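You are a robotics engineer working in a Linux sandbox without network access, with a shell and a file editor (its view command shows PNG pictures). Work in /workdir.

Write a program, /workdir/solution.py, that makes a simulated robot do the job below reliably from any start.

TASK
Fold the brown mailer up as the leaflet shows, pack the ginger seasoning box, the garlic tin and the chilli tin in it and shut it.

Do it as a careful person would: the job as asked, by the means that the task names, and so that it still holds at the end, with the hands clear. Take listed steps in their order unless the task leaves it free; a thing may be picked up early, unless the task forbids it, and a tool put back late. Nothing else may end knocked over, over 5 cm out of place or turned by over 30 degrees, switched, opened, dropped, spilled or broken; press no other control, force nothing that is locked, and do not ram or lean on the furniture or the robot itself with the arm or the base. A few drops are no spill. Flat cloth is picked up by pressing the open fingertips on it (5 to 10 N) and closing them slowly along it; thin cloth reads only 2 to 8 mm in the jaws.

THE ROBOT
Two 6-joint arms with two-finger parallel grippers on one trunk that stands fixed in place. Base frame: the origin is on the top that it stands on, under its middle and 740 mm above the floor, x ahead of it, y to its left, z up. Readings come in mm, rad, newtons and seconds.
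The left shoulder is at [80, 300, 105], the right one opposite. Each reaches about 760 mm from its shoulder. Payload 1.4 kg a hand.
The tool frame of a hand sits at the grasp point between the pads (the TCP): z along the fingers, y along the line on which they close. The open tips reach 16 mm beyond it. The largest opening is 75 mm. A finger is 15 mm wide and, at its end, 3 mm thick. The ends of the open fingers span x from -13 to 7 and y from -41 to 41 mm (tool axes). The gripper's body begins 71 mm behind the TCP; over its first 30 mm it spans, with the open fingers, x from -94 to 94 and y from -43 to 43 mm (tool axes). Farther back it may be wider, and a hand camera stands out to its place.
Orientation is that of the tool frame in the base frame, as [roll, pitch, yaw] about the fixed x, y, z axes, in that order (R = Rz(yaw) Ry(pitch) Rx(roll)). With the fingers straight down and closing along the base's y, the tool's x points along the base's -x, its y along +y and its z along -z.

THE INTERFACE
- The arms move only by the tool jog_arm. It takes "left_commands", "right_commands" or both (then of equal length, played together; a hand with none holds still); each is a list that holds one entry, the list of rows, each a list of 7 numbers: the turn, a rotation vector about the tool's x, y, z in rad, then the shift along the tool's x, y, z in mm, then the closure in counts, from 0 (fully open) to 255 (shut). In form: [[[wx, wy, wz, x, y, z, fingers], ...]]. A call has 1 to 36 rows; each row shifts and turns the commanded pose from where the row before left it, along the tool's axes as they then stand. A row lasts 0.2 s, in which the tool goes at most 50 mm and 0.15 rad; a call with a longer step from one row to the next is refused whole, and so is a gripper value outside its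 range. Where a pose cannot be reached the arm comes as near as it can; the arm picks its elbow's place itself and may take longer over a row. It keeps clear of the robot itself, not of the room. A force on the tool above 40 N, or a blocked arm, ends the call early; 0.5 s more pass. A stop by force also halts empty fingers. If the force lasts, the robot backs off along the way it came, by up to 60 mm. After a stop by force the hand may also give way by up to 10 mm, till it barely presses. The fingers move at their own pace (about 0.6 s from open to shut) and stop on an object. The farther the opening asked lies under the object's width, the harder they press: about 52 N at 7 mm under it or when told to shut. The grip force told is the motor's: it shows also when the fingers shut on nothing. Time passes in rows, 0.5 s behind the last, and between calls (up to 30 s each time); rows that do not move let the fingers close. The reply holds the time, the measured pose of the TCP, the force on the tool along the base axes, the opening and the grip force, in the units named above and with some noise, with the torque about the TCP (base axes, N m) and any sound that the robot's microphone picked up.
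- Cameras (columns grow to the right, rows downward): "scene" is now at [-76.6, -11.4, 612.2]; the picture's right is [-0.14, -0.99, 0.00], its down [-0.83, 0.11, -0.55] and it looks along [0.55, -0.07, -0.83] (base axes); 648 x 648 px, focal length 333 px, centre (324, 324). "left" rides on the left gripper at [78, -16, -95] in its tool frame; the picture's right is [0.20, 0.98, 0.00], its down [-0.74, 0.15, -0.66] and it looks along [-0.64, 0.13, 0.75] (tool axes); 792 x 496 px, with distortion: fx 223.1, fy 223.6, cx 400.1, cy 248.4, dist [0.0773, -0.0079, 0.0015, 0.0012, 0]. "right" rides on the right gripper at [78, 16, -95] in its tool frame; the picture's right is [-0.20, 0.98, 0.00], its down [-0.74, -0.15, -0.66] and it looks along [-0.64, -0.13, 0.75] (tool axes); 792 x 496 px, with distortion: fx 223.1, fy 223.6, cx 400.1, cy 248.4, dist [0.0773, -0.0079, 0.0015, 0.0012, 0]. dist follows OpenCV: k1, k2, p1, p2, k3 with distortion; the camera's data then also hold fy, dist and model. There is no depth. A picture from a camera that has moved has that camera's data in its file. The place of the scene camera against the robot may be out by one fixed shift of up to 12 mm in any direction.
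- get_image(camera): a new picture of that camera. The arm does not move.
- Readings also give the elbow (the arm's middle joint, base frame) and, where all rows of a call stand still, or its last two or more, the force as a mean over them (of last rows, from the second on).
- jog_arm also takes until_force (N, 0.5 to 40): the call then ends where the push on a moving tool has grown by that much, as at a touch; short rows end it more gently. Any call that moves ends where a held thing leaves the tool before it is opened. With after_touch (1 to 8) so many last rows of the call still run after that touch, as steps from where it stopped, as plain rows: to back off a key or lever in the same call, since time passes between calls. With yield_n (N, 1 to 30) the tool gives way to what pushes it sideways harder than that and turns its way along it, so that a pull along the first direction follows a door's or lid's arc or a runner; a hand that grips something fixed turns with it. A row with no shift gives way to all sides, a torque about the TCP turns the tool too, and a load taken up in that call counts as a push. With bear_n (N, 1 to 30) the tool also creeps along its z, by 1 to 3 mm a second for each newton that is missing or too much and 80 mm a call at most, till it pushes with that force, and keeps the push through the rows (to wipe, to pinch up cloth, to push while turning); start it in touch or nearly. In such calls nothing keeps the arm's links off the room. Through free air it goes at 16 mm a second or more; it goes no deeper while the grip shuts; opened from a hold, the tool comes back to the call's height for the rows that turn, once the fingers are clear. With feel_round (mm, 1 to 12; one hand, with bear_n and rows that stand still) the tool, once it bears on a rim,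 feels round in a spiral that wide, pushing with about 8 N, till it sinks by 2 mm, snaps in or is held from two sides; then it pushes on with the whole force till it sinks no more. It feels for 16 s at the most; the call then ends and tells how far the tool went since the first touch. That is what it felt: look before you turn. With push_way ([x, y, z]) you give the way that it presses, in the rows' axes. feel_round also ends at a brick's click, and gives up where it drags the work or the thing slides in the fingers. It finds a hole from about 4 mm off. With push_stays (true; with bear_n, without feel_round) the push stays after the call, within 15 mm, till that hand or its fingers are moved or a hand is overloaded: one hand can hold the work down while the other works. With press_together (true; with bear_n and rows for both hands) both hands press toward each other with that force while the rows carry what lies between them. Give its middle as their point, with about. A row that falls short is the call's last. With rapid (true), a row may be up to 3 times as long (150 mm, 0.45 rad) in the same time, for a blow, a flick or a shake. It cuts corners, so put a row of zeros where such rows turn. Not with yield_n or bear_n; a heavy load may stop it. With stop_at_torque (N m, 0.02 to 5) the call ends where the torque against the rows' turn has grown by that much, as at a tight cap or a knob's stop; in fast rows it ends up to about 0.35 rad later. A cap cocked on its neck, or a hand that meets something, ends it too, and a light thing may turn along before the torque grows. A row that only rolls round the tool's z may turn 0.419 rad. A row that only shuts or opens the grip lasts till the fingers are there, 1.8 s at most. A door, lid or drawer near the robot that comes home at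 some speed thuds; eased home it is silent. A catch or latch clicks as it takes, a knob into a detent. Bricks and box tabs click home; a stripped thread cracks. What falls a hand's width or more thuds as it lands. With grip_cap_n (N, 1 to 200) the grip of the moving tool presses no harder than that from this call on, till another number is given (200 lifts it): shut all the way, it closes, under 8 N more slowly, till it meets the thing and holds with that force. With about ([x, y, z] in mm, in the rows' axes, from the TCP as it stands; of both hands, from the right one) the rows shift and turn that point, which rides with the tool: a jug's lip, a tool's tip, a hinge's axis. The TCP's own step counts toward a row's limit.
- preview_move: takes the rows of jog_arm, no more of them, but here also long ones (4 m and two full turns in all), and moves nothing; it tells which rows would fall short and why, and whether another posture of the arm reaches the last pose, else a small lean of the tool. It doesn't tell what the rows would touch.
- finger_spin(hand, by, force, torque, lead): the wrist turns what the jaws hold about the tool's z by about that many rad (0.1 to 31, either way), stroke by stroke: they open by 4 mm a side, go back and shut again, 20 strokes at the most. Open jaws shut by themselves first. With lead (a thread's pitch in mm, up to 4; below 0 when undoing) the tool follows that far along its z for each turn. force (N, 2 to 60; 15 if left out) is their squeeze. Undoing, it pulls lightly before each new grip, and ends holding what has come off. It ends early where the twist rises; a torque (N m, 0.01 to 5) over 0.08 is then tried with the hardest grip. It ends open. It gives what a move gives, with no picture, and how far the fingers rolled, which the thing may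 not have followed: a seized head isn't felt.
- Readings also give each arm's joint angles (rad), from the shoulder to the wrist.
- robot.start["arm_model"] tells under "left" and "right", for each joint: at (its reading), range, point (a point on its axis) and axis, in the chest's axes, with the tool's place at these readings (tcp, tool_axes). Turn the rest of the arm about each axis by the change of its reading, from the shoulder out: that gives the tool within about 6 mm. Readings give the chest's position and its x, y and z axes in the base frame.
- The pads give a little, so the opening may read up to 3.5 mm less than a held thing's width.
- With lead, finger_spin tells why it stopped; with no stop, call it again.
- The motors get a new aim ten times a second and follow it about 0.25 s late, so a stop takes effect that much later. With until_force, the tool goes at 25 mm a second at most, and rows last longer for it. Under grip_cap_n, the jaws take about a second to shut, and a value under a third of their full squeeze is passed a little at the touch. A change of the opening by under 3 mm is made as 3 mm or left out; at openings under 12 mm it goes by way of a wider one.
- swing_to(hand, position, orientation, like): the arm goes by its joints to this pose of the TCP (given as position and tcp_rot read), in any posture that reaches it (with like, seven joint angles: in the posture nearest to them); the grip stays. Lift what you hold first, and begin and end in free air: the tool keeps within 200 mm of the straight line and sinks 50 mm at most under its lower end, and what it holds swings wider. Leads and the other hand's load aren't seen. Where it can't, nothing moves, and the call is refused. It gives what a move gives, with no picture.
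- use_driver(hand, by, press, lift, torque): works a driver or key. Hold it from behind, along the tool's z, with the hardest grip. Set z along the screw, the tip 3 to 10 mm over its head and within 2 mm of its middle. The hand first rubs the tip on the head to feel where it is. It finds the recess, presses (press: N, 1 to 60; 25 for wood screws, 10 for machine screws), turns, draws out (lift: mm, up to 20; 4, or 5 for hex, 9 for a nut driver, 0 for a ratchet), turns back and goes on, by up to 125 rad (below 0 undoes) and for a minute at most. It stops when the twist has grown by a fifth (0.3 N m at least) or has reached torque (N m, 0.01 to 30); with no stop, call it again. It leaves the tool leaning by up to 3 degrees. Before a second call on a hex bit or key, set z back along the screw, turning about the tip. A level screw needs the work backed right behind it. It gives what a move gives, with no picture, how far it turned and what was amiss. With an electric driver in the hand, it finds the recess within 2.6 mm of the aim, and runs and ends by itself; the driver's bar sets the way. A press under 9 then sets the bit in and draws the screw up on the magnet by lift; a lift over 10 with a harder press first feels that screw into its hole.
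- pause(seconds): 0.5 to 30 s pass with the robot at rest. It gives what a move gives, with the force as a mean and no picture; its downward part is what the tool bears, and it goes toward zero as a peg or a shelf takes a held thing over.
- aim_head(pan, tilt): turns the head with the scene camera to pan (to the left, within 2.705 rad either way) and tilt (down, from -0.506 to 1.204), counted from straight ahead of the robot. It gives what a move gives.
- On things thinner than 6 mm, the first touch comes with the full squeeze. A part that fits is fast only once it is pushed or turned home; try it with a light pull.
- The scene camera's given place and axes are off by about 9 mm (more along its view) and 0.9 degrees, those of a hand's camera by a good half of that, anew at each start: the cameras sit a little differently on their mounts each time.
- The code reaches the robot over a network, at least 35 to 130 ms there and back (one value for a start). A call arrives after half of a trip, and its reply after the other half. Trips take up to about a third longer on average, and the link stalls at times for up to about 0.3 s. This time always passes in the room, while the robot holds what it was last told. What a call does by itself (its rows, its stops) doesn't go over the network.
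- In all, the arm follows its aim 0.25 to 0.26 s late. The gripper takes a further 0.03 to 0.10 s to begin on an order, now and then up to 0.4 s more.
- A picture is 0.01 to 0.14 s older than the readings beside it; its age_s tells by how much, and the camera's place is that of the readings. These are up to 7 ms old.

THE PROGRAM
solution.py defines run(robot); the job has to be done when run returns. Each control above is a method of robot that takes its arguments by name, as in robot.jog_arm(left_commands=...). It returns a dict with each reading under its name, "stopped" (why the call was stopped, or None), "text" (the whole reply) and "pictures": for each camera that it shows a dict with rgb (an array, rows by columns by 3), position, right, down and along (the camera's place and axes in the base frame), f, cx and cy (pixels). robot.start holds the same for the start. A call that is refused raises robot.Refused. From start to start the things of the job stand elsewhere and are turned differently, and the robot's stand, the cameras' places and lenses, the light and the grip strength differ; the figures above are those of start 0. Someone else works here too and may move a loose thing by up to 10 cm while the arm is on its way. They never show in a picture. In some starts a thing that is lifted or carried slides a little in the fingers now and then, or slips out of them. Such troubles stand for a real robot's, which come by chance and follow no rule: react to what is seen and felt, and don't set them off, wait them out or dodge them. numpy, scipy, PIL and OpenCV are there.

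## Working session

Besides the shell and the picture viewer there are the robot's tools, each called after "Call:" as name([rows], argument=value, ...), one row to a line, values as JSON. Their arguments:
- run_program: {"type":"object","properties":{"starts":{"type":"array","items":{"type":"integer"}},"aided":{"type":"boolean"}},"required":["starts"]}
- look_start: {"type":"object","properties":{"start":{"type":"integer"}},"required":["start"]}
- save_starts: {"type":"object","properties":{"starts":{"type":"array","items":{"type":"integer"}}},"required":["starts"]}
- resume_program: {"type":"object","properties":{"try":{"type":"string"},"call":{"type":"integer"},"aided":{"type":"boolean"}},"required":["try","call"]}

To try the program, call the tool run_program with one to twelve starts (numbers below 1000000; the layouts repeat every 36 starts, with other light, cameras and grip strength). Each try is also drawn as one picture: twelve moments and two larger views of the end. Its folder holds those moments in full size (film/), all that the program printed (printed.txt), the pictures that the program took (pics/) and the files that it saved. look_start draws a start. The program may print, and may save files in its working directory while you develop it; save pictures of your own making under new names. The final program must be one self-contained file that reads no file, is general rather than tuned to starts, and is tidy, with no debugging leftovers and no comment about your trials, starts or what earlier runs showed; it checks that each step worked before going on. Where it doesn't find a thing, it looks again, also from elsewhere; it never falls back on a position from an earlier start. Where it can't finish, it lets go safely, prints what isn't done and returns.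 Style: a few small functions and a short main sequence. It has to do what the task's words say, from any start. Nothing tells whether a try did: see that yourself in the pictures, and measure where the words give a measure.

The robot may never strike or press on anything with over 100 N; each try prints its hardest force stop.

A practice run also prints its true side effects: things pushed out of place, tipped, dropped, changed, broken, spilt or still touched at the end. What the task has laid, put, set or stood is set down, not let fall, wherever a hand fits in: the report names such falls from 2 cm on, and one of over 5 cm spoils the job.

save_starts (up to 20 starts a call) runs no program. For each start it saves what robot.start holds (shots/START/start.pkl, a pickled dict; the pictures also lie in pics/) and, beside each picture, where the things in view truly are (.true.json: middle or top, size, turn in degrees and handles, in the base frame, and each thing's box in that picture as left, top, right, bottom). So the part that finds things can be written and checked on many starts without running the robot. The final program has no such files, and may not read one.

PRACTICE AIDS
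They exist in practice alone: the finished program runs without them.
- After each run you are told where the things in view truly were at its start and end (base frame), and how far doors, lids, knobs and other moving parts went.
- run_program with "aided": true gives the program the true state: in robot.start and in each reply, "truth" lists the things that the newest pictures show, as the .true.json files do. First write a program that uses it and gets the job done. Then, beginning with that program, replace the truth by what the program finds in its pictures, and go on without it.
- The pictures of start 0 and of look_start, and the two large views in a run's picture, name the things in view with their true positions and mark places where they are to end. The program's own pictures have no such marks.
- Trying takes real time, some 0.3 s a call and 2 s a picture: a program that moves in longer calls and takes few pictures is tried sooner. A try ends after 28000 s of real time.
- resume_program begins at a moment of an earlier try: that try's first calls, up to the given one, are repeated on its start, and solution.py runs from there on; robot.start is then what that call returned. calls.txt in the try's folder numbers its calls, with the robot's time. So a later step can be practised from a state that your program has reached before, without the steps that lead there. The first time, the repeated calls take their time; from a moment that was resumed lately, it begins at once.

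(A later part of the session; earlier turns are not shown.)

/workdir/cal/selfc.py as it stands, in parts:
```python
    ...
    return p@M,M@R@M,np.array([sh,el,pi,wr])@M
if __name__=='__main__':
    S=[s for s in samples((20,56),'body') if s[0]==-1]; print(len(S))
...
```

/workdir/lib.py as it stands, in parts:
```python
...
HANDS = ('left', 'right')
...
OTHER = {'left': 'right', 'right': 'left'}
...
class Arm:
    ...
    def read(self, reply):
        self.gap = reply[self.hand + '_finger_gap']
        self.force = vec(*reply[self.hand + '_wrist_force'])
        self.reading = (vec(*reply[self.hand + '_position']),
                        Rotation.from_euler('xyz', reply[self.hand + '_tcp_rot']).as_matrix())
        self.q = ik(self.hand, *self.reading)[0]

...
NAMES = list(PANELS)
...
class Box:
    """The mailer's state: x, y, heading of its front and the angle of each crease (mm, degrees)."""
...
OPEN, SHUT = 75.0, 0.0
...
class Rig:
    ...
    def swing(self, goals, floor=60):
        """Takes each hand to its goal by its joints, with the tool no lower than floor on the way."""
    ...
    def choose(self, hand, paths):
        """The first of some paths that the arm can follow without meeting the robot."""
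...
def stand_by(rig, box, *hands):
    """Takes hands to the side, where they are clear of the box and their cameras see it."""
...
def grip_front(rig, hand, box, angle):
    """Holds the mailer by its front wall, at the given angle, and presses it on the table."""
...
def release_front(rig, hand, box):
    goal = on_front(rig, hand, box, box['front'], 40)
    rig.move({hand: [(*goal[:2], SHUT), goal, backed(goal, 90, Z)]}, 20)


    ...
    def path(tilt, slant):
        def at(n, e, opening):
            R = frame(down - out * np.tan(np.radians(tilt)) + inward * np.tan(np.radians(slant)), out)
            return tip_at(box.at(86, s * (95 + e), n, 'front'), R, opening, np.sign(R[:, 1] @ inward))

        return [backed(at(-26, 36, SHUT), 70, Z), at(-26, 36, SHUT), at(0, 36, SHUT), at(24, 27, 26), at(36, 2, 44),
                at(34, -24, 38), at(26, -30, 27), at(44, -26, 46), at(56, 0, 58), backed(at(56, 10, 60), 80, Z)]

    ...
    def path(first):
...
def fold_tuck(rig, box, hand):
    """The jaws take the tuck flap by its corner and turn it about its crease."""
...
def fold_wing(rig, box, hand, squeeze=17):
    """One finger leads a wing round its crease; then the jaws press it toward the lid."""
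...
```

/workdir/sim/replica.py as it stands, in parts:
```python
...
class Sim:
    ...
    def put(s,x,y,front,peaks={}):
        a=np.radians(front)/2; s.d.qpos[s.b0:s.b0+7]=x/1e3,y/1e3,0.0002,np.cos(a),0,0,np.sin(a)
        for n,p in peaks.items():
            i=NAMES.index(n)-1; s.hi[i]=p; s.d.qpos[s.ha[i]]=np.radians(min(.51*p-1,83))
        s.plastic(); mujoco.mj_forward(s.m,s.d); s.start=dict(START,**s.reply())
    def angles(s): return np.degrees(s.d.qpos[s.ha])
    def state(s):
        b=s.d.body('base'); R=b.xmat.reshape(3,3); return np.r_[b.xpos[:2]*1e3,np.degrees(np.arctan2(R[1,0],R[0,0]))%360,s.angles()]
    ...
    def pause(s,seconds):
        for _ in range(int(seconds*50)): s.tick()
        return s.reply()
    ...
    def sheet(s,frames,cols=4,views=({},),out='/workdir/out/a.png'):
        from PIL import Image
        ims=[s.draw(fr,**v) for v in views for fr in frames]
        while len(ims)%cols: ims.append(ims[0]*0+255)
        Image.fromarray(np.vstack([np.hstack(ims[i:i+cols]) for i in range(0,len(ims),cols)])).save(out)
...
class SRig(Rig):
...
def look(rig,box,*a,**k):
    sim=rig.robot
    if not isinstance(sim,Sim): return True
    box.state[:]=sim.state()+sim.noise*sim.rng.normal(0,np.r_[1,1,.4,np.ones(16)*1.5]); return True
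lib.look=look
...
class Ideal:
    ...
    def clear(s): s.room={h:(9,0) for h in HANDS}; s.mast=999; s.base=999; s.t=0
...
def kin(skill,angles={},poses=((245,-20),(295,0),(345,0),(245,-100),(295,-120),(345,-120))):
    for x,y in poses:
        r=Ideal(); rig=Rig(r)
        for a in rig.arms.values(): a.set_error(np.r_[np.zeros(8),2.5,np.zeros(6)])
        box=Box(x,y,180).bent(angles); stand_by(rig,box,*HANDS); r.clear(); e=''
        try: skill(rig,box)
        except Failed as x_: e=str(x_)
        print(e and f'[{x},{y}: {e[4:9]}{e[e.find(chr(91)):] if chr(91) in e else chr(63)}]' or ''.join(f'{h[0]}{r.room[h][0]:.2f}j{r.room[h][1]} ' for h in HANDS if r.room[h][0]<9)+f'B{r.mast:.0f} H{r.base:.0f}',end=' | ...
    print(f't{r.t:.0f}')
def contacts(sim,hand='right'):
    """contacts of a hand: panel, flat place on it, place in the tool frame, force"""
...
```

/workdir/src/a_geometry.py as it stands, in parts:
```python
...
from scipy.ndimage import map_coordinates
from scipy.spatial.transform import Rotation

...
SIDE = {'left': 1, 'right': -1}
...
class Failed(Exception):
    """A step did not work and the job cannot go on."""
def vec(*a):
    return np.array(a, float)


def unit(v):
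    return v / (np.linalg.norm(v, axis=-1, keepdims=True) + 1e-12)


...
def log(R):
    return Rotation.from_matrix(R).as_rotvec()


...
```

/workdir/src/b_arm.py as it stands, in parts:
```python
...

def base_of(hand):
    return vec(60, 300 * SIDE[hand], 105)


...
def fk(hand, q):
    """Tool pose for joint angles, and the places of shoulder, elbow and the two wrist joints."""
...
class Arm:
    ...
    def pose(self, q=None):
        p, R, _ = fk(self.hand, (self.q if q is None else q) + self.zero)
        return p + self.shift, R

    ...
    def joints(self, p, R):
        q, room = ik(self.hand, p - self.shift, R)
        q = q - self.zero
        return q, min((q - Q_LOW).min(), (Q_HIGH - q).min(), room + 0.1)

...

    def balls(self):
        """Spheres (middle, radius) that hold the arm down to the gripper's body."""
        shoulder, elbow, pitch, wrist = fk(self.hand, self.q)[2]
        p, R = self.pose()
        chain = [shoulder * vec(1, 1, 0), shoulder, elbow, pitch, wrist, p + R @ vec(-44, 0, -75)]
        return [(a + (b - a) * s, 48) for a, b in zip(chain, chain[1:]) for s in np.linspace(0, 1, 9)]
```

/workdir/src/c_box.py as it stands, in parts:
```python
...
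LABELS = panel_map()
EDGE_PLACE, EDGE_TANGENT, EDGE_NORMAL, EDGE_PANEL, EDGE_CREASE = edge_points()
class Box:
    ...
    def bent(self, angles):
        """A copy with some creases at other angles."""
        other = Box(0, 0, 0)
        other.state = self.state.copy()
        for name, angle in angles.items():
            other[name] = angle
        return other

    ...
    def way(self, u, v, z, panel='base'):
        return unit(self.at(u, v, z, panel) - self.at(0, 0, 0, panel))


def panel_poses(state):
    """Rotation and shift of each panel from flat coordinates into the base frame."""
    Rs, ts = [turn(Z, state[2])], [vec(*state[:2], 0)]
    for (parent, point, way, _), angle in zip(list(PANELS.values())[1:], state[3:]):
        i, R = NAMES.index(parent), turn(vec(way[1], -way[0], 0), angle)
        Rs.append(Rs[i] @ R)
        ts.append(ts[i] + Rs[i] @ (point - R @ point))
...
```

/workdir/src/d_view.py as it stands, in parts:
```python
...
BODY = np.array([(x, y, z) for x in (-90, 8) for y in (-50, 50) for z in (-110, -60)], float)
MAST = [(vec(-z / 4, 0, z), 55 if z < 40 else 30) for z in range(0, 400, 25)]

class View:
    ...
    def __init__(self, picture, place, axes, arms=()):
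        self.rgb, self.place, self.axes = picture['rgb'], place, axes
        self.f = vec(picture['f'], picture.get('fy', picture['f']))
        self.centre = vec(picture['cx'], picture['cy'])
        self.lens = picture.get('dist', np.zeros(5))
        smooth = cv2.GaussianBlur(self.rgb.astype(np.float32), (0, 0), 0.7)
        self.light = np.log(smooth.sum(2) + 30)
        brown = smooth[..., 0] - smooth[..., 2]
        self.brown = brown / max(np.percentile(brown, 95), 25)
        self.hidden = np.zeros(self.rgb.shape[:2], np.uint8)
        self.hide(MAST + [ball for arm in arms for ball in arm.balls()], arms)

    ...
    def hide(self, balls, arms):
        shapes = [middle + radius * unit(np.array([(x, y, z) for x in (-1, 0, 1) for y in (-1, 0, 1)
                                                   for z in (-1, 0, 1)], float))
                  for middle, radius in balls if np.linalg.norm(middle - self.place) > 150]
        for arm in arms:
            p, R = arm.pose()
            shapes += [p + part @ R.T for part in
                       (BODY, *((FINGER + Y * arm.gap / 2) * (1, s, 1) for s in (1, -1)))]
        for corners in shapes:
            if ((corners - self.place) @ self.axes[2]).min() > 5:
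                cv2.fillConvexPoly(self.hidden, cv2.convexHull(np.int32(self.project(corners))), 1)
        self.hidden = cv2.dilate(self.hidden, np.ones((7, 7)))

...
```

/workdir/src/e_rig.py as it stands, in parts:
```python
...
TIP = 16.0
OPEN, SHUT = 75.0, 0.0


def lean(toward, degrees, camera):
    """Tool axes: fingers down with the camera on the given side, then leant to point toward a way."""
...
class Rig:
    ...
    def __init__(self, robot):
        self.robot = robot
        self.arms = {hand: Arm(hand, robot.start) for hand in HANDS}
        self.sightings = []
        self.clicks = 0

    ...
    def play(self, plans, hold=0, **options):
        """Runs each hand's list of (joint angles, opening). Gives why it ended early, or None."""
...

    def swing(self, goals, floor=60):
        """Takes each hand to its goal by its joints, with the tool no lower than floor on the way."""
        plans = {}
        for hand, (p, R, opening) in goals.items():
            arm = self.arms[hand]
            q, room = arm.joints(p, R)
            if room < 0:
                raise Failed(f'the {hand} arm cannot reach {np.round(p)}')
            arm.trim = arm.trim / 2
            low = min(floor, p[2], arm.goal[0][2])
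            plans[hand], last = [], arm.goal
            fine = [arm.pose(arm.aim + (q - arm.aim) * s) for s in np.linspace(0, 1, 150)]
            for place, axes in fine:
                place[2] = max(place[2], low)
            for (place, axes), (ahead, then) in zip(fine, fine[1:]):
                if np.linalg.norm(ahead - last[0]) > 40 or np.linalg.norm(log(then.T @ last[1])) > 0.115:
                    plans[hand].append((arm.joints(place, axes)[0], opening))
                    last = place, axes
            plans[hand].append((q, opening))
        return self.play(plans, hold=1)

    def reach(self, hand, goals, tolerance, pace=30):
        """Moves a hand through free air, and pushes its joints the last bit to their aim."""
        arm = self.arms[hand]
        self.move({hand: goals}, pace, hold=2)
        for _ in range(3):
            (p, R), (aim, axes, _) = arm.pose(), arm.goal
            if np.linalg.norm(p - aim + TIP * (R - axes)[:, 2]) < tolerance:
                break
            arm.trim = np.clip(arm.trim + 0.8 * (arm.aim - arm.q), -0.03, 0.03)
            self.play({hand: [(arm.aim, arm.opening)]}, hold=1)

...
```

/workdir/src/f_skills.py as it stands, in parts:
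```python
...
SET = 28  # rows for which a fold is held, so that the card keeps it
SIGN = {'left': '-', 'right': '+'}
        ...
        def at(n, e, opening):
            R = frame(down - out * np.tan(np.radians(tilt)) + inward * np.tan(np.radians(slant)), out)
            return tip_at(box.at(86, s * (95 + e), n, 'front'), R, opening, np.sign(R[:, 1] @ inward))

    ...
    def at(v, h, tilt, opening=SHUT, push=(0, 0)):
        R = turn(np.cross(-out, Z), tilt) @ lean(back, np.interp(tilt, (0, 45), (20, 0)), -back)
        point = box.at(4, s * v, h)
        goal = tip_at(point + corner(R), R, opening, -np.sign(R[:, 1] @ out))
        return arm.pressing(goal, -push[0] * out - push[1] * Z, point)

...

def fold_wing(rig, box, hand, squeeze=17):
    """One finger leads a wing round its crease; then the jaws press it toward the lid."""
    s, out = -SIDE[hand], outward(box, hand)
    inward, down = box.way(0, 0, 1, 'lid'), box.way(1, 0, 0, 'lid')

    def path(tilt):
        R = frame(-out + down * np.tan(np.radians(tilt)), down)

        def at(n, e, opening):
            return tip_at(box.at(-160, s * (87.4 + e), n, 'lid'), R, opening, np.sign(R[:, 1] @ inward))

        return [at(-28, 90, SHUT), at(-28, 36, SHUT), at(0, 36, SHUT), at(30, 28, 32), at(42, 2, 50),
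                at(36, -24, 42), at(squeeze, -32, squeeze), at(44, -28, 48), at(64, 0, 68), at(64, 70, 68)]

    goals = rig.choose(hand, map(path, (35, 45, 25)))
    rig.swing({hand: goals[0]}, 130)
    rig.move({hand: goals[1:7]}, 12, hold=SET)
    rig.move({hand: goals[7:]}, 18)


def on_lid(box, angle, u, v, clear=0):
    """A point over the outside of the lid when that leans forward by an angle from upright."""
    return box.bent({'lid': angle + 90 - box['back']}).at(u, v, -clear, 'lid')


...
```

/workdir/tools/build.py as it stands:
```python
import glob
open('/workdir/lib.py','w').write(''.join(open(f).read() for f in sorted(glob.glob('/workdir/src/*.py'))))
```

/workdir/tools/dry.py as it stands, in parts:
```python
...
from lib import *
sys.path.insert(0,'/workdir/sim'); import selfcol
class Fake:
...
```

```bash
cd /workdir; cat > /tmp/t12.py <<'EOF'
import sys; sys.path.insert(0,'/workdir/sim')
from replica import *
def plastic(s):
    a=s.angles(); s.hi=np.maximum(s.hi,a)
    s.creep+=((.63*a-14.5)-s.creep).clip(0)*.02/1.5
    rest=np.maximum((.51*s.hi-8).clip(0),s.creep)
    for n in NAMES[1:]:
        if n[:3] in('out','top','inn','fro','bac'): rest[NAMES.index(n)-1]=89.5
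    s.m.qpos_spring[s.ha]=np.radians(rest)
Sim.plastic=plastic
def latched(seed,noise,peaks={},pose=(280,0,180),goods=.08):
    sim=Sim(seed,noise,edge=385)
    for n in NAMES[1:]:
        if n[:3] in('out','top','inn','fro','bac'): j=sim.m.joint(n); j.stiffness[:]*=15; j.damping[:]*=10; sim.d.qpos[j.qposadr[0]]=np.radians(89.5)
    sim.m.body('base').mass[:]+=goods
    sim.d.qpos[sim.m.joint('lid').qposadr[0]]=np.radians(-7)
    for n,a in peaks.items():
        i=NAMES.index(n)-1; sim.creep[i]=a-8; sim.d.qpos[sim.ha[i]]=np.radians(a)
    sim.put(*pose); sim.pause(.5); rig=SRig(sim); box=Box(*pose); look(rig,box)
    return sim,rig,box
def stepwise(rig):
    mv=SRig.move
    def move(paths,pace=30,hold=0,**k):
        (h,gs),=paths.items()
        for i,x in enumerate(gs):
            r=mv(rig,{h:[x]},pace,hold=hold*(i==len(gs)-1),**k); print('    ',contacts(rig.robot,h))
        return r
    rig.move=move
if __name__=='__main__':
    sim,rig,box=latched(0,0,{'tuck':65}); stand_by(rig,box,*HANDS); h=sys.argv[1]
    grip_front(rig,OTHER[h],box,89); look(rig,box); rig.loud=True; stepwise(rig); n=len(sim.film)
    fold_wing(rig,box,h)
    m=len(sim.film); sim.sheet(np.linspace(n+15,m-50,8).astype(int),views=(dict(az=180,el=80,span=330),))
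EOF
time python3 /tmp/t12.py left | sed 's/fr=[0-9]* ba=[0-9]* //; s/fe+.*in+=[0-9]*//; s/fe-.*in-=[0-9]*//'
```

```text
64  L(369,178,101) e(0,0,0) F(0,0,0) g0  | (280,-2,181) li=-8 tu=65   
72  L(370,124,101) e(0,0,0) F(0,0,0) g0  | (279,-3,181) li=-8 tu=65   
     
78  L(343,124,105) e(1,0,0) F(0,0,0) g0  | (279,-4,181) tu=65   
     wing-/ootb:(-205,-142)t(-27,-13,-22)N0
83  L(331,116,105) e(3,1,-1) F(0,0,0) g31  | (274,-6,180) li=10 tu=64   wi-=17 
     
89  L(330,93,104) e(4,4,-2) F(1,2,0) g49  | (274,-11,179) li=16 tu=63   wi-=48 
     wing-/tipb:(-170,-109)t(-2,-28,16)N2
95  L(328,71,101) e(0,7,-4) F(0,6,0) g41  | (277,-13,179) li=17 tu=64   wi-=113 
     wing-/tipb:(-167,-102)t(-2,-21,16)N5
128  L(337,54,107) e(2,-1,2) F(-1,3,5) g17  | (279,-20,177) tu=63   wi-=131 
     lid/tipa:(-162,-87)t(5,9,9)N3 wing-/tipb:(-165,-106)t(-2,-9,16)N5
132  L(327,63,104) e(3,3,-3) F(1,1,0) g47  | (279,-20,177) li=3 tu=63   wi-=102 
     wing-/tipb:(-165,-120)t(-2,-24,16)N1
137  L(313,87,108) e(0,0,0) F(0,0,0) g67  | (279,-20,177) li=3 tu=63   wi-=74 
     
144  L(312,157,108) e(0,0,0) F(0,0,0) g67  | (277,-18,178) li=3 tu=63   wi-=74 
     
real	0m12.089s
user	0m11.008s
sys	0m0.143s
```

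View /workdir/out/a.png

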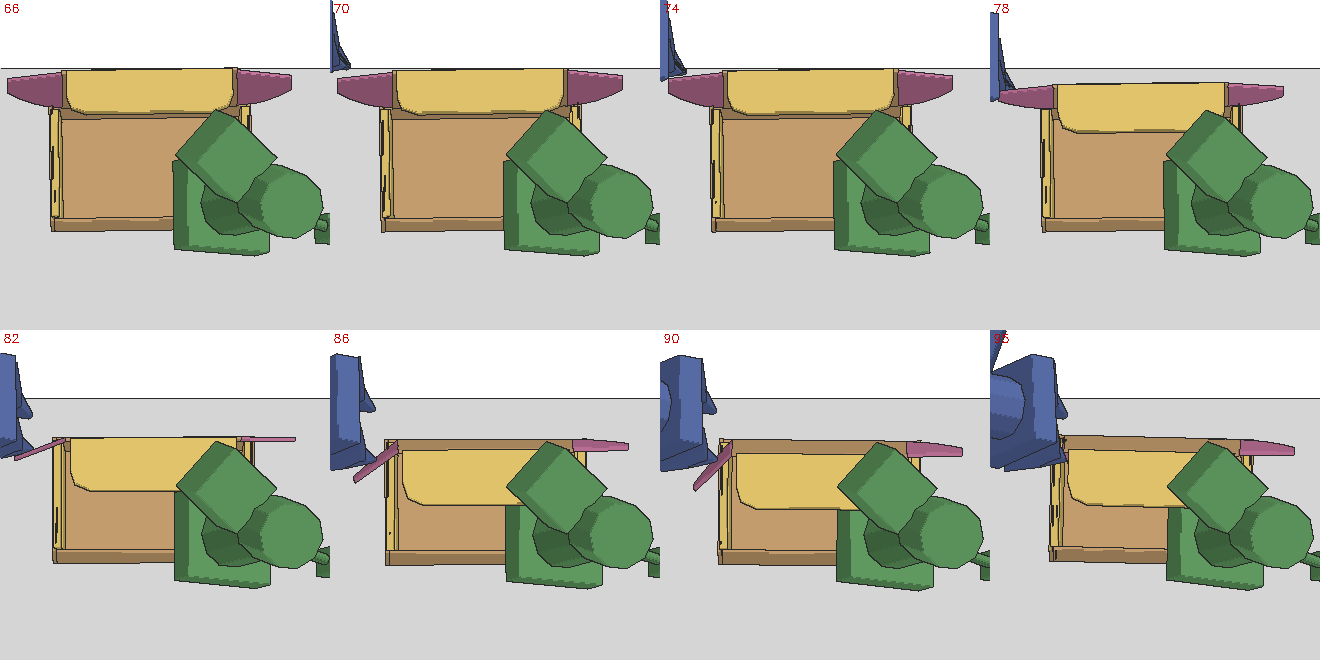

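```bash
cd /workdir; python3 - <<'EOF'
import re
s=open('src/f_skills.py').read()
a=s.index("        return [at(-28, 90, SHUT), at(-28, 36, SHUT)"); b=s.index("def on_lid")
s=s[:a]+'''        return [at(-28, 90, SHUT), at(-28, 40, SHUT), at(0, 40, SHUT), at(28, 38, 30), at(44, 26, 50), at(50, 6, 60),
                at(44, -16, 54), at(30, -32, 36), at(squeeze, -36, squeeze),
                at(44, -30, 48), at(64, 0, 68), at(64, 70, 68)]

    goals = rig.choose(hand, map(path, (35, 45, 25)))
    rig.swing({hand: goals[0]}, 130)
    rig.move({hand: goals[1:9]}, 12, hold=SET)
    rig.move({hand: goals[9:]}, 18)


'''+s[b:]
s=s.replace("def fold_wing(rig, box, hand, squeeze=17)","def fold_wing(rig, box, hand, squeeze=13)")
open('src/f_skills.py','w').write(s)
EOF
python3 tools/build.py; cat > /tmp/sh.sh <<'EOF'
sed 's/fr=[0-9]* ba=[0-9]* //; s/ou+=.*in+=[0-9]*//; s/ou-=.*in-=[0-9]*//' | grep -v '^ *$'
EOF
(python3 /tmp/t12.py left | sh /tmp/sh.sh) & (python3 /tmp/t12.py right | sh /tmp/sh.sh > /tmp/r.txt); wait; cat /tmp/r.txt
```

```text
64  L(369,178,101) e(0,0,0) F(0,0,0) g0  | (280,-2,181) li=-8 tu=65 fe+=90 be+=90  fe-=90 be-=90  
72  L(370,128,101) e(0,0,0) F(0,0,0) g0  | (279,-3,181) li=-8 tu=65 fe+=90 be+=90  fe-=90 be-=90  
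78  L(343,128,105) e(1,0,0) F(0,0,0) g0  | (279,-4,181) tu=65 fe+=90 be+=90  fe-=90 be-=90  
83  L(333,126,106) e(3,0,0) F(1,0,0) g29  | (280,-4,180) li=8 tu=65 fe+=90 be+=90  fe-=90 be-=90  wi-=17 
     wing-/tipb:(-160,-133)t(4,-18,16)N1
88  L(326,116,105) e(2,2,-1) F(1,1,0) g49  | (280,-5,180) li=10 tu=65 fe+=90 be+=90  fe-=90 be-=90  wi-=41 
     wing-/tipb:(-170,-128)t(-2,-28,16)N1
93  L(324,96,105) e(1,3,-2) F(0,2,0) g59  | (277,-9,179) li=11 tu=65 fe+=90 be+=90  fe-=90 be-=90  wi-=67 
     wing-/tipb:(-173,-125)t(-2,-33,16)N2
98  L(325,75,104) e(-1,4,-2) F(-1,2,2) g53  | (277,-9,179) li=9 tu=65 fe+=90 be+=90  fe-=90 be-=90  wi-=101 
     wing-/tipb:(-170,-118)t(-2,-27,16)N2
103  L(330,60,103) e(-1,4,-3) F(-1,3,2) g35  | (282,-13,178) li=6 tu=65 fe+=90 be+=90  fe-=90 be-=90  wi-=122 
     wing-/tipb:(-165,-117)t(-2,-18,16)N3
135  L(341,47,111) e(4,-5,5) F(0,1,0) g13  | (280,-19,177) li=-5 tu=63 fe+=90 be+=90  fe-=90 be-=90  wi-=154 
     lid/tipa:(-171,-87)t(6,7,-2)N5 tuck/ootb:(-242,-83)t(-49,-7,-33)N5 wing-/tipb:(-168,-110)t(-2,-7,16)N5
139  L(325,59,105) e(1,1,-2) F(0,1,1) g47  | (280,-19,178) li=-3 tu=63 fe+=90 be+=90  fe-=90 be-=90  wi-=107 
     wing-/tipb:(-162,-131)t(-2,-24,16)N1
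144  L(313,87,108) e(0,0,0) F(0,0,0) g67  | (280,-18,178) li=-3 tu=63 fe+=90 be+=90  fe-=90 be-=90  wi-=89 
151  L(312,157,108) e(0,0,0) F(0,0,0) g67  | (280,-17,178) li=-3 tu=63 fe+=90 be+=90  fe-=90 be-=90  wi-=89 
65  R(368,-178,101) e(0,0,0) F(0,0,0) g0  | (279,3,179) li=-7 tu=65 fe+=90 be+=90  fe-=90 be-=90  
73  R(369,-128,102) e(0,0,0) F(0,0,0) g0  | (278,4,179) li=-7 tu=65 fe+=90 be+=90  fe-=90 be-=90  
79  R(342,-128,105) e(1,0,0) F(0,0,0) g0  | (278,4,179) tu=65 fe+=90 be+=90  fe-=90 be-=90  
84  R(331,-127,105) e(3,-1,-1) F(1,-1,0) g29  | (278,4,180) li=6 tu=65 fe+=90 be+=90  wi+=19 fe-=90 be-=90  
     wing+/tipa:(-159,135)t(4,18,16)N1
89  R(325,-116,105) e(2,-3,-2) F(1,-1,-1) g49  | (279,5,181) li=8 tu=65 fe+=90 be+=90  wi+=45 fe-=90 be-=90  
     wing+/tipa:(-168,132)t(-2,28,16)N1
94  R(324,-97,105) e(2,-3,-2) F(1,-1,-1) g59  | (277,9,181) li=6 tu=64 fe+=90 be+=90  wi+=68 fe-=90 be-=90  
     wing+/tipa:(-169,129)t(-2,33,16)N2
99  R(324,-75,104) e(-1,-3,-2) F(-1,-2,1) g53  | (278,10,182) li=6 tu=64 fe+=90 be+=90  wi+=98 fe-=90 be-=90  
     wing+/tipa:(-168,124)t(-2,27,16)N2
104  R(329,-60,103) e(-2,-4,-3) F(-1,-3,3) g35  | (279,12,182) tu=64 fe+=90 be+=90  wi+=122 fe-=90 be-=90  
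     wing+/tipa:(-162,120)t(-2,18,16)N3
136  R(337,-54,103) e(1,-2,-2) F(0,-4,1) g13  | (279,16,183) tu=64 fe+=90 be+=90  wi+=149 fe-=90 be-=90  
     wing+/tipa:(-160,107)t(-2,7,16)N5 lid/tipb:(-161,87)t(5,-7,3)N4
140  R(324,-60,105) e(1,-2,-2) F(0,0,0) g47  | (279,16,183) tu=64 fe+=90 be+=90  wi+=108 fe-=90 be-=90  
145  R(312,-87,108) e(0,0,0) F(0,0,0) g67  | (279,16,182) tu=64 fe+=90 be+=90  wi+=87 fe-=90 be-=90  
152  R(311,-157,108) e(0,0,0) F(0,0,0) g67  | (279,16,182) li=-3 tu=64 fe+=90 be+=90  wi+=87 fe-=90 be-=90  
```

```bash
cd /workdir; cat > /tmp/t11.py <<'EOF'
import sys; sys.path.insert(0,'/tmp')
from t12 import *
seed=int(sys.argv[1]); noise=float(sys.argv[2])
sim,rig,box=latched(seed,noise)
def step(tag,f,*a):
    sim.tag=tag; f(rig,box,*a); stand_by(rig,box,a[0]); look(rig,box); rig.say(tag)
stand_by(rig,box,*HANDS)
for h in ('left','right'):
    o=OTHER[h]; sim.tag='grip'; grip_front(rig,o,box,89); look(rig,box)
    if h=='left': step('tuck',fold_tuck,h)
    step('wing',fold_wing,h); release_front(rig,o,box); stand_by(rig,box,o); look(rig,box)
rig.loud=len(sys.argv)>3
if rig.loud: stepwise(rig)
step('lower',lower_lid,'left'); n=len(sim.film); step('shut',shut_lid,'left')
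if rig.loud: sim.sheet(np.linspace(n+25,len(sim.film)-45,8).astype(int),views=(dict(az=-90,el=5,span=300),))
EOF
cat > /tmp/sh.sh <<'EOF'
sed 's/fr=[0-9]* ba=[0-9]* //; s/ou+=.*in+=[0-9]*//; s/ou-=.*in-=[0-9]*//; s/[fb]e[+-]=[0-9]* //g' | grep -v '^ *$'
EOF
(python3 /tmp/t11.py 0 0 1 | sh /tmp/sh.sh) & (python3 /tmp/t11.py 1 1 | sh /tmp/sh.sh > /tmp/r.txt); wait; cat /tmp/r.txt
```

```text
193 tuck | (280,-7,179) tu=61   
285 wing | (274,-14,178) li=5 tu=61   wi-=88 
437 wing | (269,-2,179) li=5 tu=60  wi+=80  wi-=88 
473 lower L(361,18,220) e(-1,1,0) F(0,0,0) g0  | (269,-1,179) li=-4 tu=61  wi+=80  wi-=77 
483 lower L(363,17,151) e(0,0,0) F(0,0,0) g0  | (269,-1,179) li=-3 tu=61  wi+=80  wi-=77 
489 lower L(341,17,152) e(1,0,0) F(0,0,0) g0  | (269,-1,179) tu=61  wi+=80  wi-=77 
494 lower L(323,18,153) e(1,0,0) F(0,0,0) g0  | (269,-1,179) li=8 tu=61  wi+=80  wi-=77 
499 lower L(306,18,151) e(2,0,0) F(0,0,0) g0  | (269,-1,179) li=15 tu=61  wi+=80  wi-=77 
     lid/ootb:(-230,-43)t(7,-11,-15)N0
504 lower L(295,18,147) e(6,-1,2) F(2,1,2) g0  | (268,-1,179) li=22 tu=61  wi+=80  wi-=77 
     lid/tipa:(-205,-23)t(4,-2,16)N2
509 lower L(290,14,143) e(16,-4,8) F(4,2,7) g0  | (267,-2,179) li=23 tu=59  wi+=81  wi-=77 
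     lid/tipa:(-200,-20)t(4,-2,16)N3 lid/tipb:(-224,-40)t(7,-11,-14)N2 lid/ootb:(-224,-40)t(7,-11,-14)N2
514 lower L(286,10,137) e(25,-9,14) F(5,3,11) g0  | (265,-3,179) li=23 tu=56  wi+=81  wi-=77 
     lid/tipa:(-192,-17)t(4,-2,16)N2 lid/tipb:(-216,-37)t(7,-10,-14)N4 lid/ootb:(-216,-37)t(7,-10,-14)N4
519 lower L(286,5,130) e(34,-14,21) F(7,3,15) g0  | (264,-4,178) li=24 tu=54  wi+=82  wi-=77 
     lid/tipb:(-206,-34)t(7,-10,-14)N7 lid/ootb:(-206,-34)t(7,-10,-14)N7
538 lower L(285,0,122) e(40,-19,28) F(8,5,21) g0  | (262,-6,177) li=24 tu=54  wi+=82  wi-=76 
     lid/tipb:(-193,-30)t(7,-10,-14)N4 lid/ootb:(-229,-58)t(7,-22,-58)N15
544 lower L(258,19,120) e(0,0,0) F(0,0,0) g0  | (215,8,185) li=15 tu=54  wi+=80  wi-=76 
550 lower L(281,19,141) e(0,0,0) F(0,0,0) g0  | (215,8,185) li=14 tu=54  wi+=80  wi-=76 
557 lower L(281,19,190) e(0,0,0) F(0,0,0) g0  | (215,8,185) li=14 tu=54  wi+=80  wi-=76 
569 lower L(242,267,154) e(0,0,0) F(0,0,0) g74  | (215,8,185) li=14 tu=54  wi+=80  wi-=76 
569 lower | (215,8,185) li=14 tu=54  wi+=80  wi-=76 
192 tuck | (278,-8,180) tu=61   
283 wing | (272,-13,178) li=5 tu=60   wi-=89 R_m5:tuck3
436 wing | (267,1,180) li=7 tu=59  wi+=76  wi-=89 
541 lower | (229,1,185) li=14 tu=57  wi+=75  wi-=75 Traceback (most recent call last):
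  File "/tmp/t11.py", line 14, in <module>
    step('lower',lower_lid,'left'); n=len(sim.film); step('shut',shut_lid,'left')
                                                     ~~~~^^^^^^^^^^^^^^^^^^^^^^^^
  File "/tmp/t11.py", line 6, in step
    sim.tag=tag; f(rig,box,*a); stand_by(rig,box,a[0]); look(rig,box); rig.say(tag)
                 ~^^^^^^^^^^^^
  File "/workdir/lib.py", line 1029, in shut_lid
    goals = rig.choose(hand, map(path, (20, 30, 10)))
  File "/workdir/lib.py", line 626, in choose
    raise Failed(f'the {hand} arm finds no way to reach the place')
lib.Failed: the left arm finds no way to reach the place
Traceback (most recent call last):
  File "/tmp/t11.py", line 14, in <module>
    step('lower',lower_lid,'left'); n=len(sim.film); step('shut',shut_lid,'left')
                                                     ~~~~^^^^^^^^^^^^^^^^^^^^^^^^
  File "/tmp/t11.py", line 6, in step
    sim.tag=tag; f(rig,box,*a); stand_by(rig,box,a[0]); look(rig,box); rig.say(tag)
                 ~^^^^^^^^^^^^
  File "/workdir/lib.py", line 1029, in shut_lid
    goals = rig.choose(hand, map(path, (20, 30, 10)))
  File "/workdir/lib.py", line 626, in choose
    raise Failed(f'the {hand} arm finds no way to reach the place')
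lib.Failed: the left arm finds no way to reach the place
```

```bash
cd /workdir; python3 - <<'EOF'
s=open('src/f_skills.py').read()
a=s.index("        return [at(-28, 90, SHUT), at(-28, 40, SHUT)"); b=s.index("def on_lid")
s=s[:a]+'''        give = 10 * (box['wing' + SIGN[hand]] < 45)  # the lid leans forward before a flat wing turns
        return [at(-28, 90, SHUT), at(-28, 42, SHUT), at(0, 42, SHUT), at(20 + give, 39, 30), at(35 + give, 27, 50),
                at(42 + give, 6, 60), at(38 + give / 2, -18, 54), at(28, -35, 34), at(squeeze, -40, squeeze),
                at(44, -30, 48), at(64, 0, 68), at(64, 70, 68)]

    goals = rig.choose(hand, map(path, (22, 30, 38)))
    rig.swing({hand: goals[0]}, 130)
    rig.move({hand: goals[1:9]}, 12, hold=SET)
    rig.move({hand: goals[9:]}, 18)


'''+s[b:]
open('src/f_skills.py','w').write(s)
EOF
python3 tools/build.py; (python3 /tmp/t12.py left | sh /tmp/sh.sh | tail -12) & (python3 /tmp/t12.py right | sh /tmp/sh.sh > /tmp/r.txt); wait; tail -12 /tmp/r.txt; cat > /tmp/k2.py <<'EOF'
import sys; sys.path.insert(0,'/workdir/sim')
from replica import *
A={'front':88,'back':88,'lid':-4,'tuck':65}
PS=((245,-20),(265,-50),(295,0),(295,-50),(270,0),(270,20),(295,20))
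for h in HANDS:
    def sk(r,b):
        grip_front(r,OTHER[h],b,88); r.robot.clear(); ch=r.choose
        def choose(hand,paths):
            paths=list(paths); g=ch(hand,paths); print([i for i,p in enumerate(paths) if p is g],end=''); return g
        r.choose=choose; fold_wing(r,b,h)
    kin(sk,A,PS)
EOF
python3 /tmp/k2.py
```

```text
95  L(322,95,106) e(1,2,-2) F(0,2,0) g59  | (274,-8,180) li=10 tu=65   wi-=68 
     wing-/tipb:(-173,-123)t(-2,-33,16)N2
101  L(326,71,105) e(-1,2,-1) F(-1,3,2) g53  | (276,-11,179) li=8 tu=65   wi-=105 
     wing-/tipb:(-170,-117)t(-2,-27,16)N3
106  L(332,55,104) e(-1,3,-2) F(-1,4,2) g33  | (279,-14,178) li=4 tu=65   wi-=132 
     wing-/tipb:(-164,-117)t(-2,-17,16)N4
138  L(339,47,106) e(2,-1,1) F(0,1,1) g13  | (276,-20,178) li=-5 tu=64   wi-=154 
     lid/tipa:(-162,-87)t(6,7,-1)N4 wing-/tipb:(-163,-109)t(-2,-7,16)N5
142  L(325,58,106) e(1,1,-1) F(0,1,0) g47  | (276,-20,178) li=-5 tu=63   wi-=106 
     wing-/tipb:(-163,-128)t(-2,-24,16)N1
147  L(313,87,109) e(0,0,0) F(0,0,0) g67  | (276,-19,178) li=-4 tu=64   wi-=89 
154  L(312,157,108) e(0,0,0) F(0,0,0) g67  | (276,-19,178) li=-4 tu=63   wi-=89 
97  R(321,-96,105) e(1,-2,-2) F(1,-1,-1) g59  | (277,8,181) li=5 tu=64  wi+=72  
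     wing+/tipa:(-169,133)t(-2,33,16)N1
103  R(325,-71,105) e(-1,-1,-1) F(-1,-2,2) g53  | (278,9,182) li=3 tu=64  wi+=104  
     wing+/tipa:(-167,127)t(-2,27,16)N2
108  R(332,-55,104) e(0,-2,-2) F(-1,-3,1) g33  | (282,16,183) tu=64  wi+=122  
     wing+/tipa:(-162,121)t(-2,17,16)N3
140  R(338,-50,104) e(2,-2,-1) F(0,-5,1) g13  | (281,19,183) tu=63  wi+=151  
     wing+/tipa:(-161,107)t(-2,7,16)N5 lid/tipb:(-158,87)t(5,-7,3)N4
144  R(323,-59,105) e(1,-1,-1) F(0,-1,0) g47  | (278,17,181) tu=63  wi+=109  
     wing+/tipa:(-163,127)t(-2,24,16)N1
149  R(312,-87,108) e(0,0,0) F(0,0,0) g67  | (276,16,181) tu=63  wi+=88  
156  R(311,-157,108) e(0,0,0) F(0,0,0) g67  | (275,15,181) tu=63  wi+=88  
[0]l0.16j4 B64 H113 | [0]l0.18j4 B65 H111 | [0]l0.14j4 B79 H112 | [0]l0.19j4 B75 H110 | [0]l0.13j4 B71 H113 | [0]l0.05j4 B77 H113 | [1]l0.12j4 B87 H109 | t16
[0]r0.05j4 B76 H114 | [2]r0.08j4 B91 H93 | [0]r0.14j4 B79 H112 | [2]r0.06j4 B100 H93 | [0]r0.13j4 B71 H113 | [0]r0.16j4 B66 H112 | [0]r0.17j4 B75 H111 | t16
```

```bash
cd /workdir; python3 - <<'EOF'
s=open('src/b_arm.py').read()
a=s.index("    def balls(self):")
s=s[:a]+'''    def balls(self, q, opening):
        """Spheres (x, y, z, radius) that hold the arm and its hand."""
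        shoulder, elbow, pitch, wrist = fk(self.hand, q)[2]
        p, R = self.pose(q)
        chain = [shoulder * vec(1, 1, 0), shoulder, elbow, pitch, wrist, p + R @ vec(-44, 0, -75)]
        links = [(*(a + (b - a) * s), 44) for a, b in zip(chain, chain[1:]) for s in np.linspace(0, 1, 7)]
        hand = np.vstack([(FINGER_BALLS + vec(0, opening / 2, 0, 0)) * (1, s, 1, 1) for s in (1, -1)]
                         + [BODY_BALLS * (1, -SIDE[self.hand], 1, 1)])
        return np.vstack([links, np.column_stack([p + hand[:, :3] @ R.T, hand[:, 3]])])


'''
s=s.replace('''

def base_of''','''FINGER_BALLS = np.array([(0, 1, 10, 7), (-5, 5, -8, 13), (-14, 9, -32, 21), (-45, 10, -52, 17), (-72, 10, -58, 14)], float)
BODY_BALLS = np.array([(x, y, -78, 26) for x in (-70, -42, -14) for y in (-24, 24)]
                      + [(78, 16, -96, 20), (40, 12, -110, 10)], float)


def base_of''',1)
open('src/b_arm.py','w').write(s)
s=open('src/d_view.py').read()
s=s.replace("MAST = [(vec(-z / 4, 0, z), 55 if z < 40 else 30) for z in range(0, 400, 25)]","MAST = np.array([(-z / 4, 0, z, 55 if z < 40 else 30) for z in range(0, 400, 25)], float)")
s=s.replace("self.hide(MAST + [ball for arm in arms for ball in arm.balls()], arms)","self.hide(np.vstack([MAST] + [arm.balls(arm.q, arm.gap) * (1, 1, 1, 1.1) for arm in arms]), arms)")
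s=s.replace("for middle, radius in balls if","for *middle, radius in balls if")
s=s.replace("shapes = [middle + radius","shapes = [vec(*middle) + radius").replace("if np.linalg.norm(middle - self.place) > 150]","if np.linalg.norm(self.place - middle) > 150]")
open('src/d_view.py','w').write(s)
s=open('src/c_box.py').read()
s=s.replace('''        return unit(self.at(u, v, z, panel) - self.at(0, 0, 0, panel))
''','''        return unit(self.at(u, v, z, panel) - self.at(0, 0, 0, panel))

    def cloud(self):
        """Points all over the card."""
        cells = np.argwhere(LABELS[::16, ::16] >= 0) * 16
        flat = np.vstack([EDGE_PLACE[::2], np.column_stack([cells - (300, 250), np.zeros(len(cells))])])
        Rs, ts = (part[np.r_[EDGE_PANEL[::2], LABELS[tuple(cells.T)]]] for part in panel_poses(self.state))
        return np.einsum('nij,nj->ni', Rs, flat) + ts
''')
open('src/c_box.py','w').write(s)
s=open('src/e_rig.py').read()
a=s.index("    def swing(self"); b=s.index("    def reach(self")
s=s[:a]+'''    def route(self, hand, goal, floor, detour):
        """A plan by the joints that is shifted by a detour on its way, and how near it comes to the box."""
        arm, (p, R, opening) = self.arms[hand], goal
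        p0, R0, _ = last = arm.goal
        corners, room = zip(*(arm.joints(*pose) for pose in ((p0 + detour, R0), (p + detour, R), (p, R))))
        if room[-1] < 0:
            raise Failed(f'the {hand} arm cannot reach {np.round(p)}')
        corners = [arm.aim, *corners]
        fine = [arm.pose(a + (b - a) * s) for a, b in zip(corners, corners[1:])
                for s in np.linspace(0, 1, 2 + int(60 * abs(b - a).max()))]
        for place, _ in fine:
            place[2] = max(place[2], min(floor, p[2], p0[2]))
        plan = []
        for (place, axes), (ahead, then) in zip(fine, fine[1:]):
            if np.linalg.norm(ahead - last[0]) > 36 or np.linalg.norm(log(then.T @ last[1])) > 0.115:
                plan.append((arm.joints(place, axes)[0], opening))
                last = place, axes
        plan.append((corners[-1], opening))
        card = cKDTree(self.box.cloud() if self.box else [-1000 * Z])
        gaps = [min(20, (card.query(balls[:, :3])[0] - balls[:, 3]).min())
                for balls in (arm.balls(*step) for step in [(arm.aim, arm.opening), *plan])]
        return plan, min(gaps) - min(gaps[0], gaps[-1]) - 100 * (detour.any() and min(room) < 0.02)

    def swing(self, goals, floor=60):
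        """Takes each hand to its goal round the box, with the tool no lower than floor on the way."""
        plans = {}
        for hand, goal in goals.items():
            routes = []
            for detour in DETOURS * (1, SIDE[hand], 1):
                routes.append(self.route(hand, goal, floor, detour))
                if routes[-1][1] > -2:
                    break
            plans[hand] = max(routes, key=lambda route: route[1])[0]
            self.arms[hand].trim /= 2
        return self.play(plans, hold=1)

'''+s[b:]
s=s.replace("OPEN, SHUT = 75.0, 0.0\n","OPEN, SHUT = 75.0, 0.0\nDETOURS = np.array([(0, 0, 0), (0, 0, 50), (0, 50, 0), (0, 50, 50), (-40, 40, 0), (0, 0, 100), (0, 100, 0),\n                    (0, 90, 90), (50, 50, 50), (-40, 90, 40)], float)\n")
s=s.replace("        self.sightings = []\n","        self.box = None\n        self.sightings = []\n")
open('src/e_rig.py','w').write(s)
s=open('src/a_geometry.py').read()
s=s.replace("from scipy.spatial.transform","from scipy.spatial import cKDTree\nfrom scipy.spatial.transform")
open('src/a_geometry.py','w').write(s)
s=open('sim/replica.py').read()
s=s.replace("    box.state[:]=sim.state()+sim.noise","    rig.box=box; box.state[:]=sim.state()+sim.noise").replace("box=Box(x,y,180).bent(angles); stand_by","box=rig.box=Box(x,y,180).bent(angles); stand_by")
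open('sim/replica.py','w').write(s)
s=open('src/f_skills.py').read()
s=s.replace("goals = rig.choose(hand, map(path, (22, 30, 38)))","goals = rig.choose(hand, map(path, (25, 32, 40)))")
open('src/f_skills.py','w').write(s)
EOF
python3 tools/build.py; sed -i "s/step('wing',fold_wing,h); release_front/step('wing',fold_wing,h); step('wing',fold_wing,h); release_front/" /tmp/t11.py
(python3 /tmp/t11.py 0 0 1 2>&1| sh /tmp/sh.sh) & (python3 /tmp/t11.py 1 1 2>&1| sh /tmp/sh.sh > /tmp/r.txt); wait; cat /tmp/r.txt
```

```text
195 tuck | (273,-7,179) li=4 tu=62   
292 wing | (273,4,178) li=9 tu=61  wi+=-3  wi-=34 L_body:wing-29
392 wing | (272,18,180) li=4 tu=48  wi+=-7  wi-=34 L_body:wing-26 R_motor:tuck1
555 wing | (266,34,182) li=4 tu=55  wi+=87  wi-=33 L_m5:tuck1
654 wing | (266,30,182) li=5 tu=54  wi+=96  wi-=32 
693 lower L(350,52,224) e(0,0,0) F(0,0,0) g0  | (266,30,182) tu=55  wi+=96  wi-=32 
703 lower L(350,52,154) e(0,0,0) F(0,0,0) g0  | (266,30,182) tu=55  wi+=96  wi-=32 
709 lower L(328,52,153) e(1,0,0) F(0,0,0) g0  | (266,30,182) li=4 tu=55  wi+=96  wi-=32 
     lid/ootb:(-230,-43)t(7,-11,-15)N0
714 lower L(312,51,153) e(1,0,0) F(0,0,0) g0  | (266,30,182) li=11 tu=55  wi+=96  wi-=32 
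     lid/ootb:(-230,-43)t(7,-11,-15)N0
719 lower L(296,50,149) e(2,0,0) F(0,0,0) g0  | (266,30,182) li=18 tu=55  wi+=96  wi-=32 
     lid/tipb:(-229,-43)t(7,-11,-14)N0 lid/ootb:(-229,-43)t(7,-11,-14)N0
724 lower L(282,50,143) e(3,0,1) F(1,0,0) g0  | (266,30,182) li=29 tu=55  wi+=96  wi-=32 
     lid/tipa:(-205,-23)t(4,-2,16)N1
729 lower L(271,49,134) e(5,-1,1) F(1,0,1) g0  | (266,30,182) li=38 tu=55  wi+=96  wi-=26 
     lid/tipa:(-205,-23)t(4,-2,16)N2
734 lower L(259,48,123) e(5,-1,2) F(1,1,1) g0  | (266,29,181) li=49 tu=55  wi+=96  wi-=9 
     lid/tipa:(-205,-23)t(4,-2,16)N2
739 lower L(250,48,109) e(5,-1,2) F(1,1,1) g0  | (266,29,181) li=60 tu=55  wi+=96  wi-=-4 
     lid/tipa:(-204,-23)t(4,-2,16)N2
758 lower L(243,47,94) e(5,-2,2) F(1,0,1) g0  | (266,29,181) li=71 tu=54  wi+=96  wi-=-16 
     lid/tipa:(-204,-22)t(4,-2,16)N2
764 lower L(256,48,122) e(3,-2,1) F(1,0,0) g0  | (266,29,181) li=51 tu=54  wi+=96  wi-=4 
     lid/tipa:(-204,-22)t(4,-2,16)N1
770 lower L(277,50,141) e(0,0,0) F(0,0,0) g0  | (266,29,181) li=40 tu=54  wi+=96  wi-=18 
777 lower L(277,50,190) e(0,0,0) F(0,0,0) g0  | (266,29,181) li=40 tu=54  wi+=96  wi-=18 
790 lower L(242,298,154) e(0,0,0) F(0,0,0) g74  | (266,29,181) li=40 tu=54  wi+=96  wi-=18 
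790 lower | (266,29,181) li=40 tu=54  wi+=96  wi-=18 
802 shut L(241,44,189) e(0,0,0) F(0,0,0) g61  | (266,29,181) li=40 tu=54  wi+=96  wi-=18 
809 shut L(241,44,148) e(0,0,0) F(0,0,0) g61  | (266,29,181) li=39 tu=54  wi+=96  wi-=18 
814 shut L(241,44,140) e(0,0,0) F(0,0,1) g61  | (266,29,181) li=40 tu=54  wi+=96  wi-=18 
     lid/tipa:(-201,-19)t(4,31,16)N1
841 shut L(238,44,124) e(-4,-1,0) F(-1,0,2) g46  | (267,29,181) li=47 tu=81  wi+=96  wi-=12 
     tuck/tipb:(-262,-19)t(4,-23,16)N2
862 shut L(240,43,110) e(-2,-2,1) F(-2,0,2) g33  | (274,28,181) li=56 tu=98  wi+=96  
     lid/tipa:(-209,-19)t(4,17,16)N1 tuck/tipb:(-256,-19)t(4,-17,16)N3
871 shut L(236,42,100) e(0,-2,2) F(-2,1,3) g32  | (275,28,181) li=62 tu=98  wi+=96  wi-=-7 
     lid/tipa:(-209,-19)t(4,16,16)N4 tuck/tipb:(-256,-19)t(4,-16,16)N6
877 shut L(231,42,88) e(1,-2,3) F(-1,0,2) g35  | (279,27,181) li=71 tu=81  wi+=96  wi-=-15 
     lid/tipa:(-212,-19)t(4,18,16)N3 tuck/tipb:(-256,-19)t(4,-18,16)N2
910 shut L(219,41,95) e(5,-3,2) F(1,0,2) g61  | (279,28,182) li=71 tu=61  wi+=96  wi-=-15 
     lid/tipa:(-208,-19)t(4,31,16)N2
916 shut L(215,41,81) e(6,-4,3) F(1,0,2) g61  | (279,28,182) li=81 tu=61  wi+=96  wi-=-24 
     lid/tipa:(-208,-19)t(4,31,16)N2
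951 shut L(214,40,68) e(12,-13,9) F(-2,2,17) g61  | (279,28,183) li=87 tu=39  wi+=96  wi-=-29 
     lid/tipa:(-209,-19)t(4,31,16)N17
956 shut L(214,41,79) e(4,-2,1) F(0,0,1) g61  | (279,28,183) li=82 tu=46  wi+=96  wi-=-25 
     lid/tipa:(-209,-19)t(4,31,16)N1
965 shut L(212,43,147) e(2,1,0) F(0,0,0) g61  | (278,28,183) li=46 tu=48  wi+=96  wi-=11 
977 shut L(242,297,154) e(0,0,0) F(0,0,0) g74  | (278,28,183) li=46 tu=48  wi+=96  wi-=11 
977 shut | (278,28,183) li=46 tu=48  wi+=96  wi-=11 
194 tuck | (274,-7,180) tu=61   
291 wing | (271,-9,179) tu=58   wi-=95 
389 wing | (271,-3,179) li=4 tu=55  wi+=-4  wi-=96 
552 wing | (265,9,181) li=5 tu=56  wi+=89  wi-=96 
651 wing | (265,-3,181) li=7 tu=55  wi+=98  wi-=97 L_body:wing-1
761 lower | (264,-3,181) li=42 tu=56  wi+=97  wi-=97 
936 shut | (284,-4,182) li=53 tu=46  wi+=97  wi-=97 
```

```bash
cd /workdir; cat > /tmp/t13.py <<'EOF'
import sys; sys.path.insert(0,'/tmp')
from t12 import *
sim,rig,box=latched(0,0)
stand_by(rig,box,*HANDS); grip_front(rig,'right',box,89); look(rig,box); fold_tuck(rig,box,'left'); stand_by(rig,box,'left'); look(rig,box)
r0=rig.route
def route(h,g,f,d):
    r=r0(h,g,f,d); print(d,len(r[0]),round(r[1])); return r
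rig.route=route; rig.loud=True; stepwise(rig); n=len(sim.film)
fold_wing(rig,box,'left')
sim.sheet(np.linspace(n,len(sim.film)-45,8).astype(int),views=(dict(az=180,el=60,span=450),))
EOF
python3 /tmp/t13.py | sh /tmp/sh.sh
```

```text
[0. 0. 0.] 12 0
211  L(361,168,107) e(0,0,0) F(0,0,0) g0  | (273,-5,178) li=7 tu=62   
219  L(360,120,107) e(0,0,0) F(0,0,0) g0  | (273,-4,178) li=9 tu=62   
225  L(333,121,105) e(1,0,0) F(0,0,0) g0  | (273,-2,178) li=9 tu=62   wi-=4 
230  L(320,120,102) e(2,2,-2) F(1,1,0) g29  | (272,-1,179) li=10 tu=62   wi-=33 
     wing-/tipb:(-154,-130)t(-2,-18,16)N1
235  L(312,107,103) e(0,1,-1) F(0,0,0) g49  | (272,1,179) li=4 tu=61  wi+=-3  wi-=26 
240  L(309,85,104) e(0,0,0) F(0,0,0) g59  | (272,2,179) li=6 tu=61  wi+=-3  wi-=26 
246  L(314,62,104) e(0,1,0) F(0,1,0) g53  | (273,3,179) tu=61  wi+=-3  wi-=36 L_body:wing-1
     wing-/body:(-205,-142)t(-24,-10,-67)N1
251  L(328,48,105) e(8,4,0) F(0,9,6) g34  | (282,-4,174) li=5 tu=61  wi+=-3  wi-=43 L_body:wing-14
     wing-/body:(-205,-142)t(-19,-15,-67)N14 lid/tipa:(-174,-87)t(-9,18,-14)N5 lid/oota:(-214,-87)t(-46,18,-30)N3 wing-/ootb:(-175,-142)t(7,-18,-54)N5
283  L(346,45,107) e(21,6,3) F(3,13,8) g13  | (287,-12,171) li=7 tu=60  wi+=-3  wi-=23 L_body:wing-33
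     wing-/body:(-205,-142)t(-22,-4,-67)N13 lid/tipa:(-179,-87)t(-21,7,-8)N4 wing-/tipa:(-181,-87)t(-22,7,-9)N3
287  L(316,51,104) e(5,2,1) F(0,2,1) g47  | (279,-5,176) li=4 tu=59  wi+=-3  wi-=35 L_body:wing-13
     wing-/body:(-205,-142)t(-25,-4,-67)N2
292  L(301,79,103) e(0,0,0) F(0,0,0) g67  | (275,-1,177) li=6 tu=59  wi+=-3  wi-=27 L_body:wing-3
299  L(303,149,103) e(0,0,0) F(0,0,0) g67  | (275,2,178) li=6 tu=59  wi+=-4  wi-=26 
```

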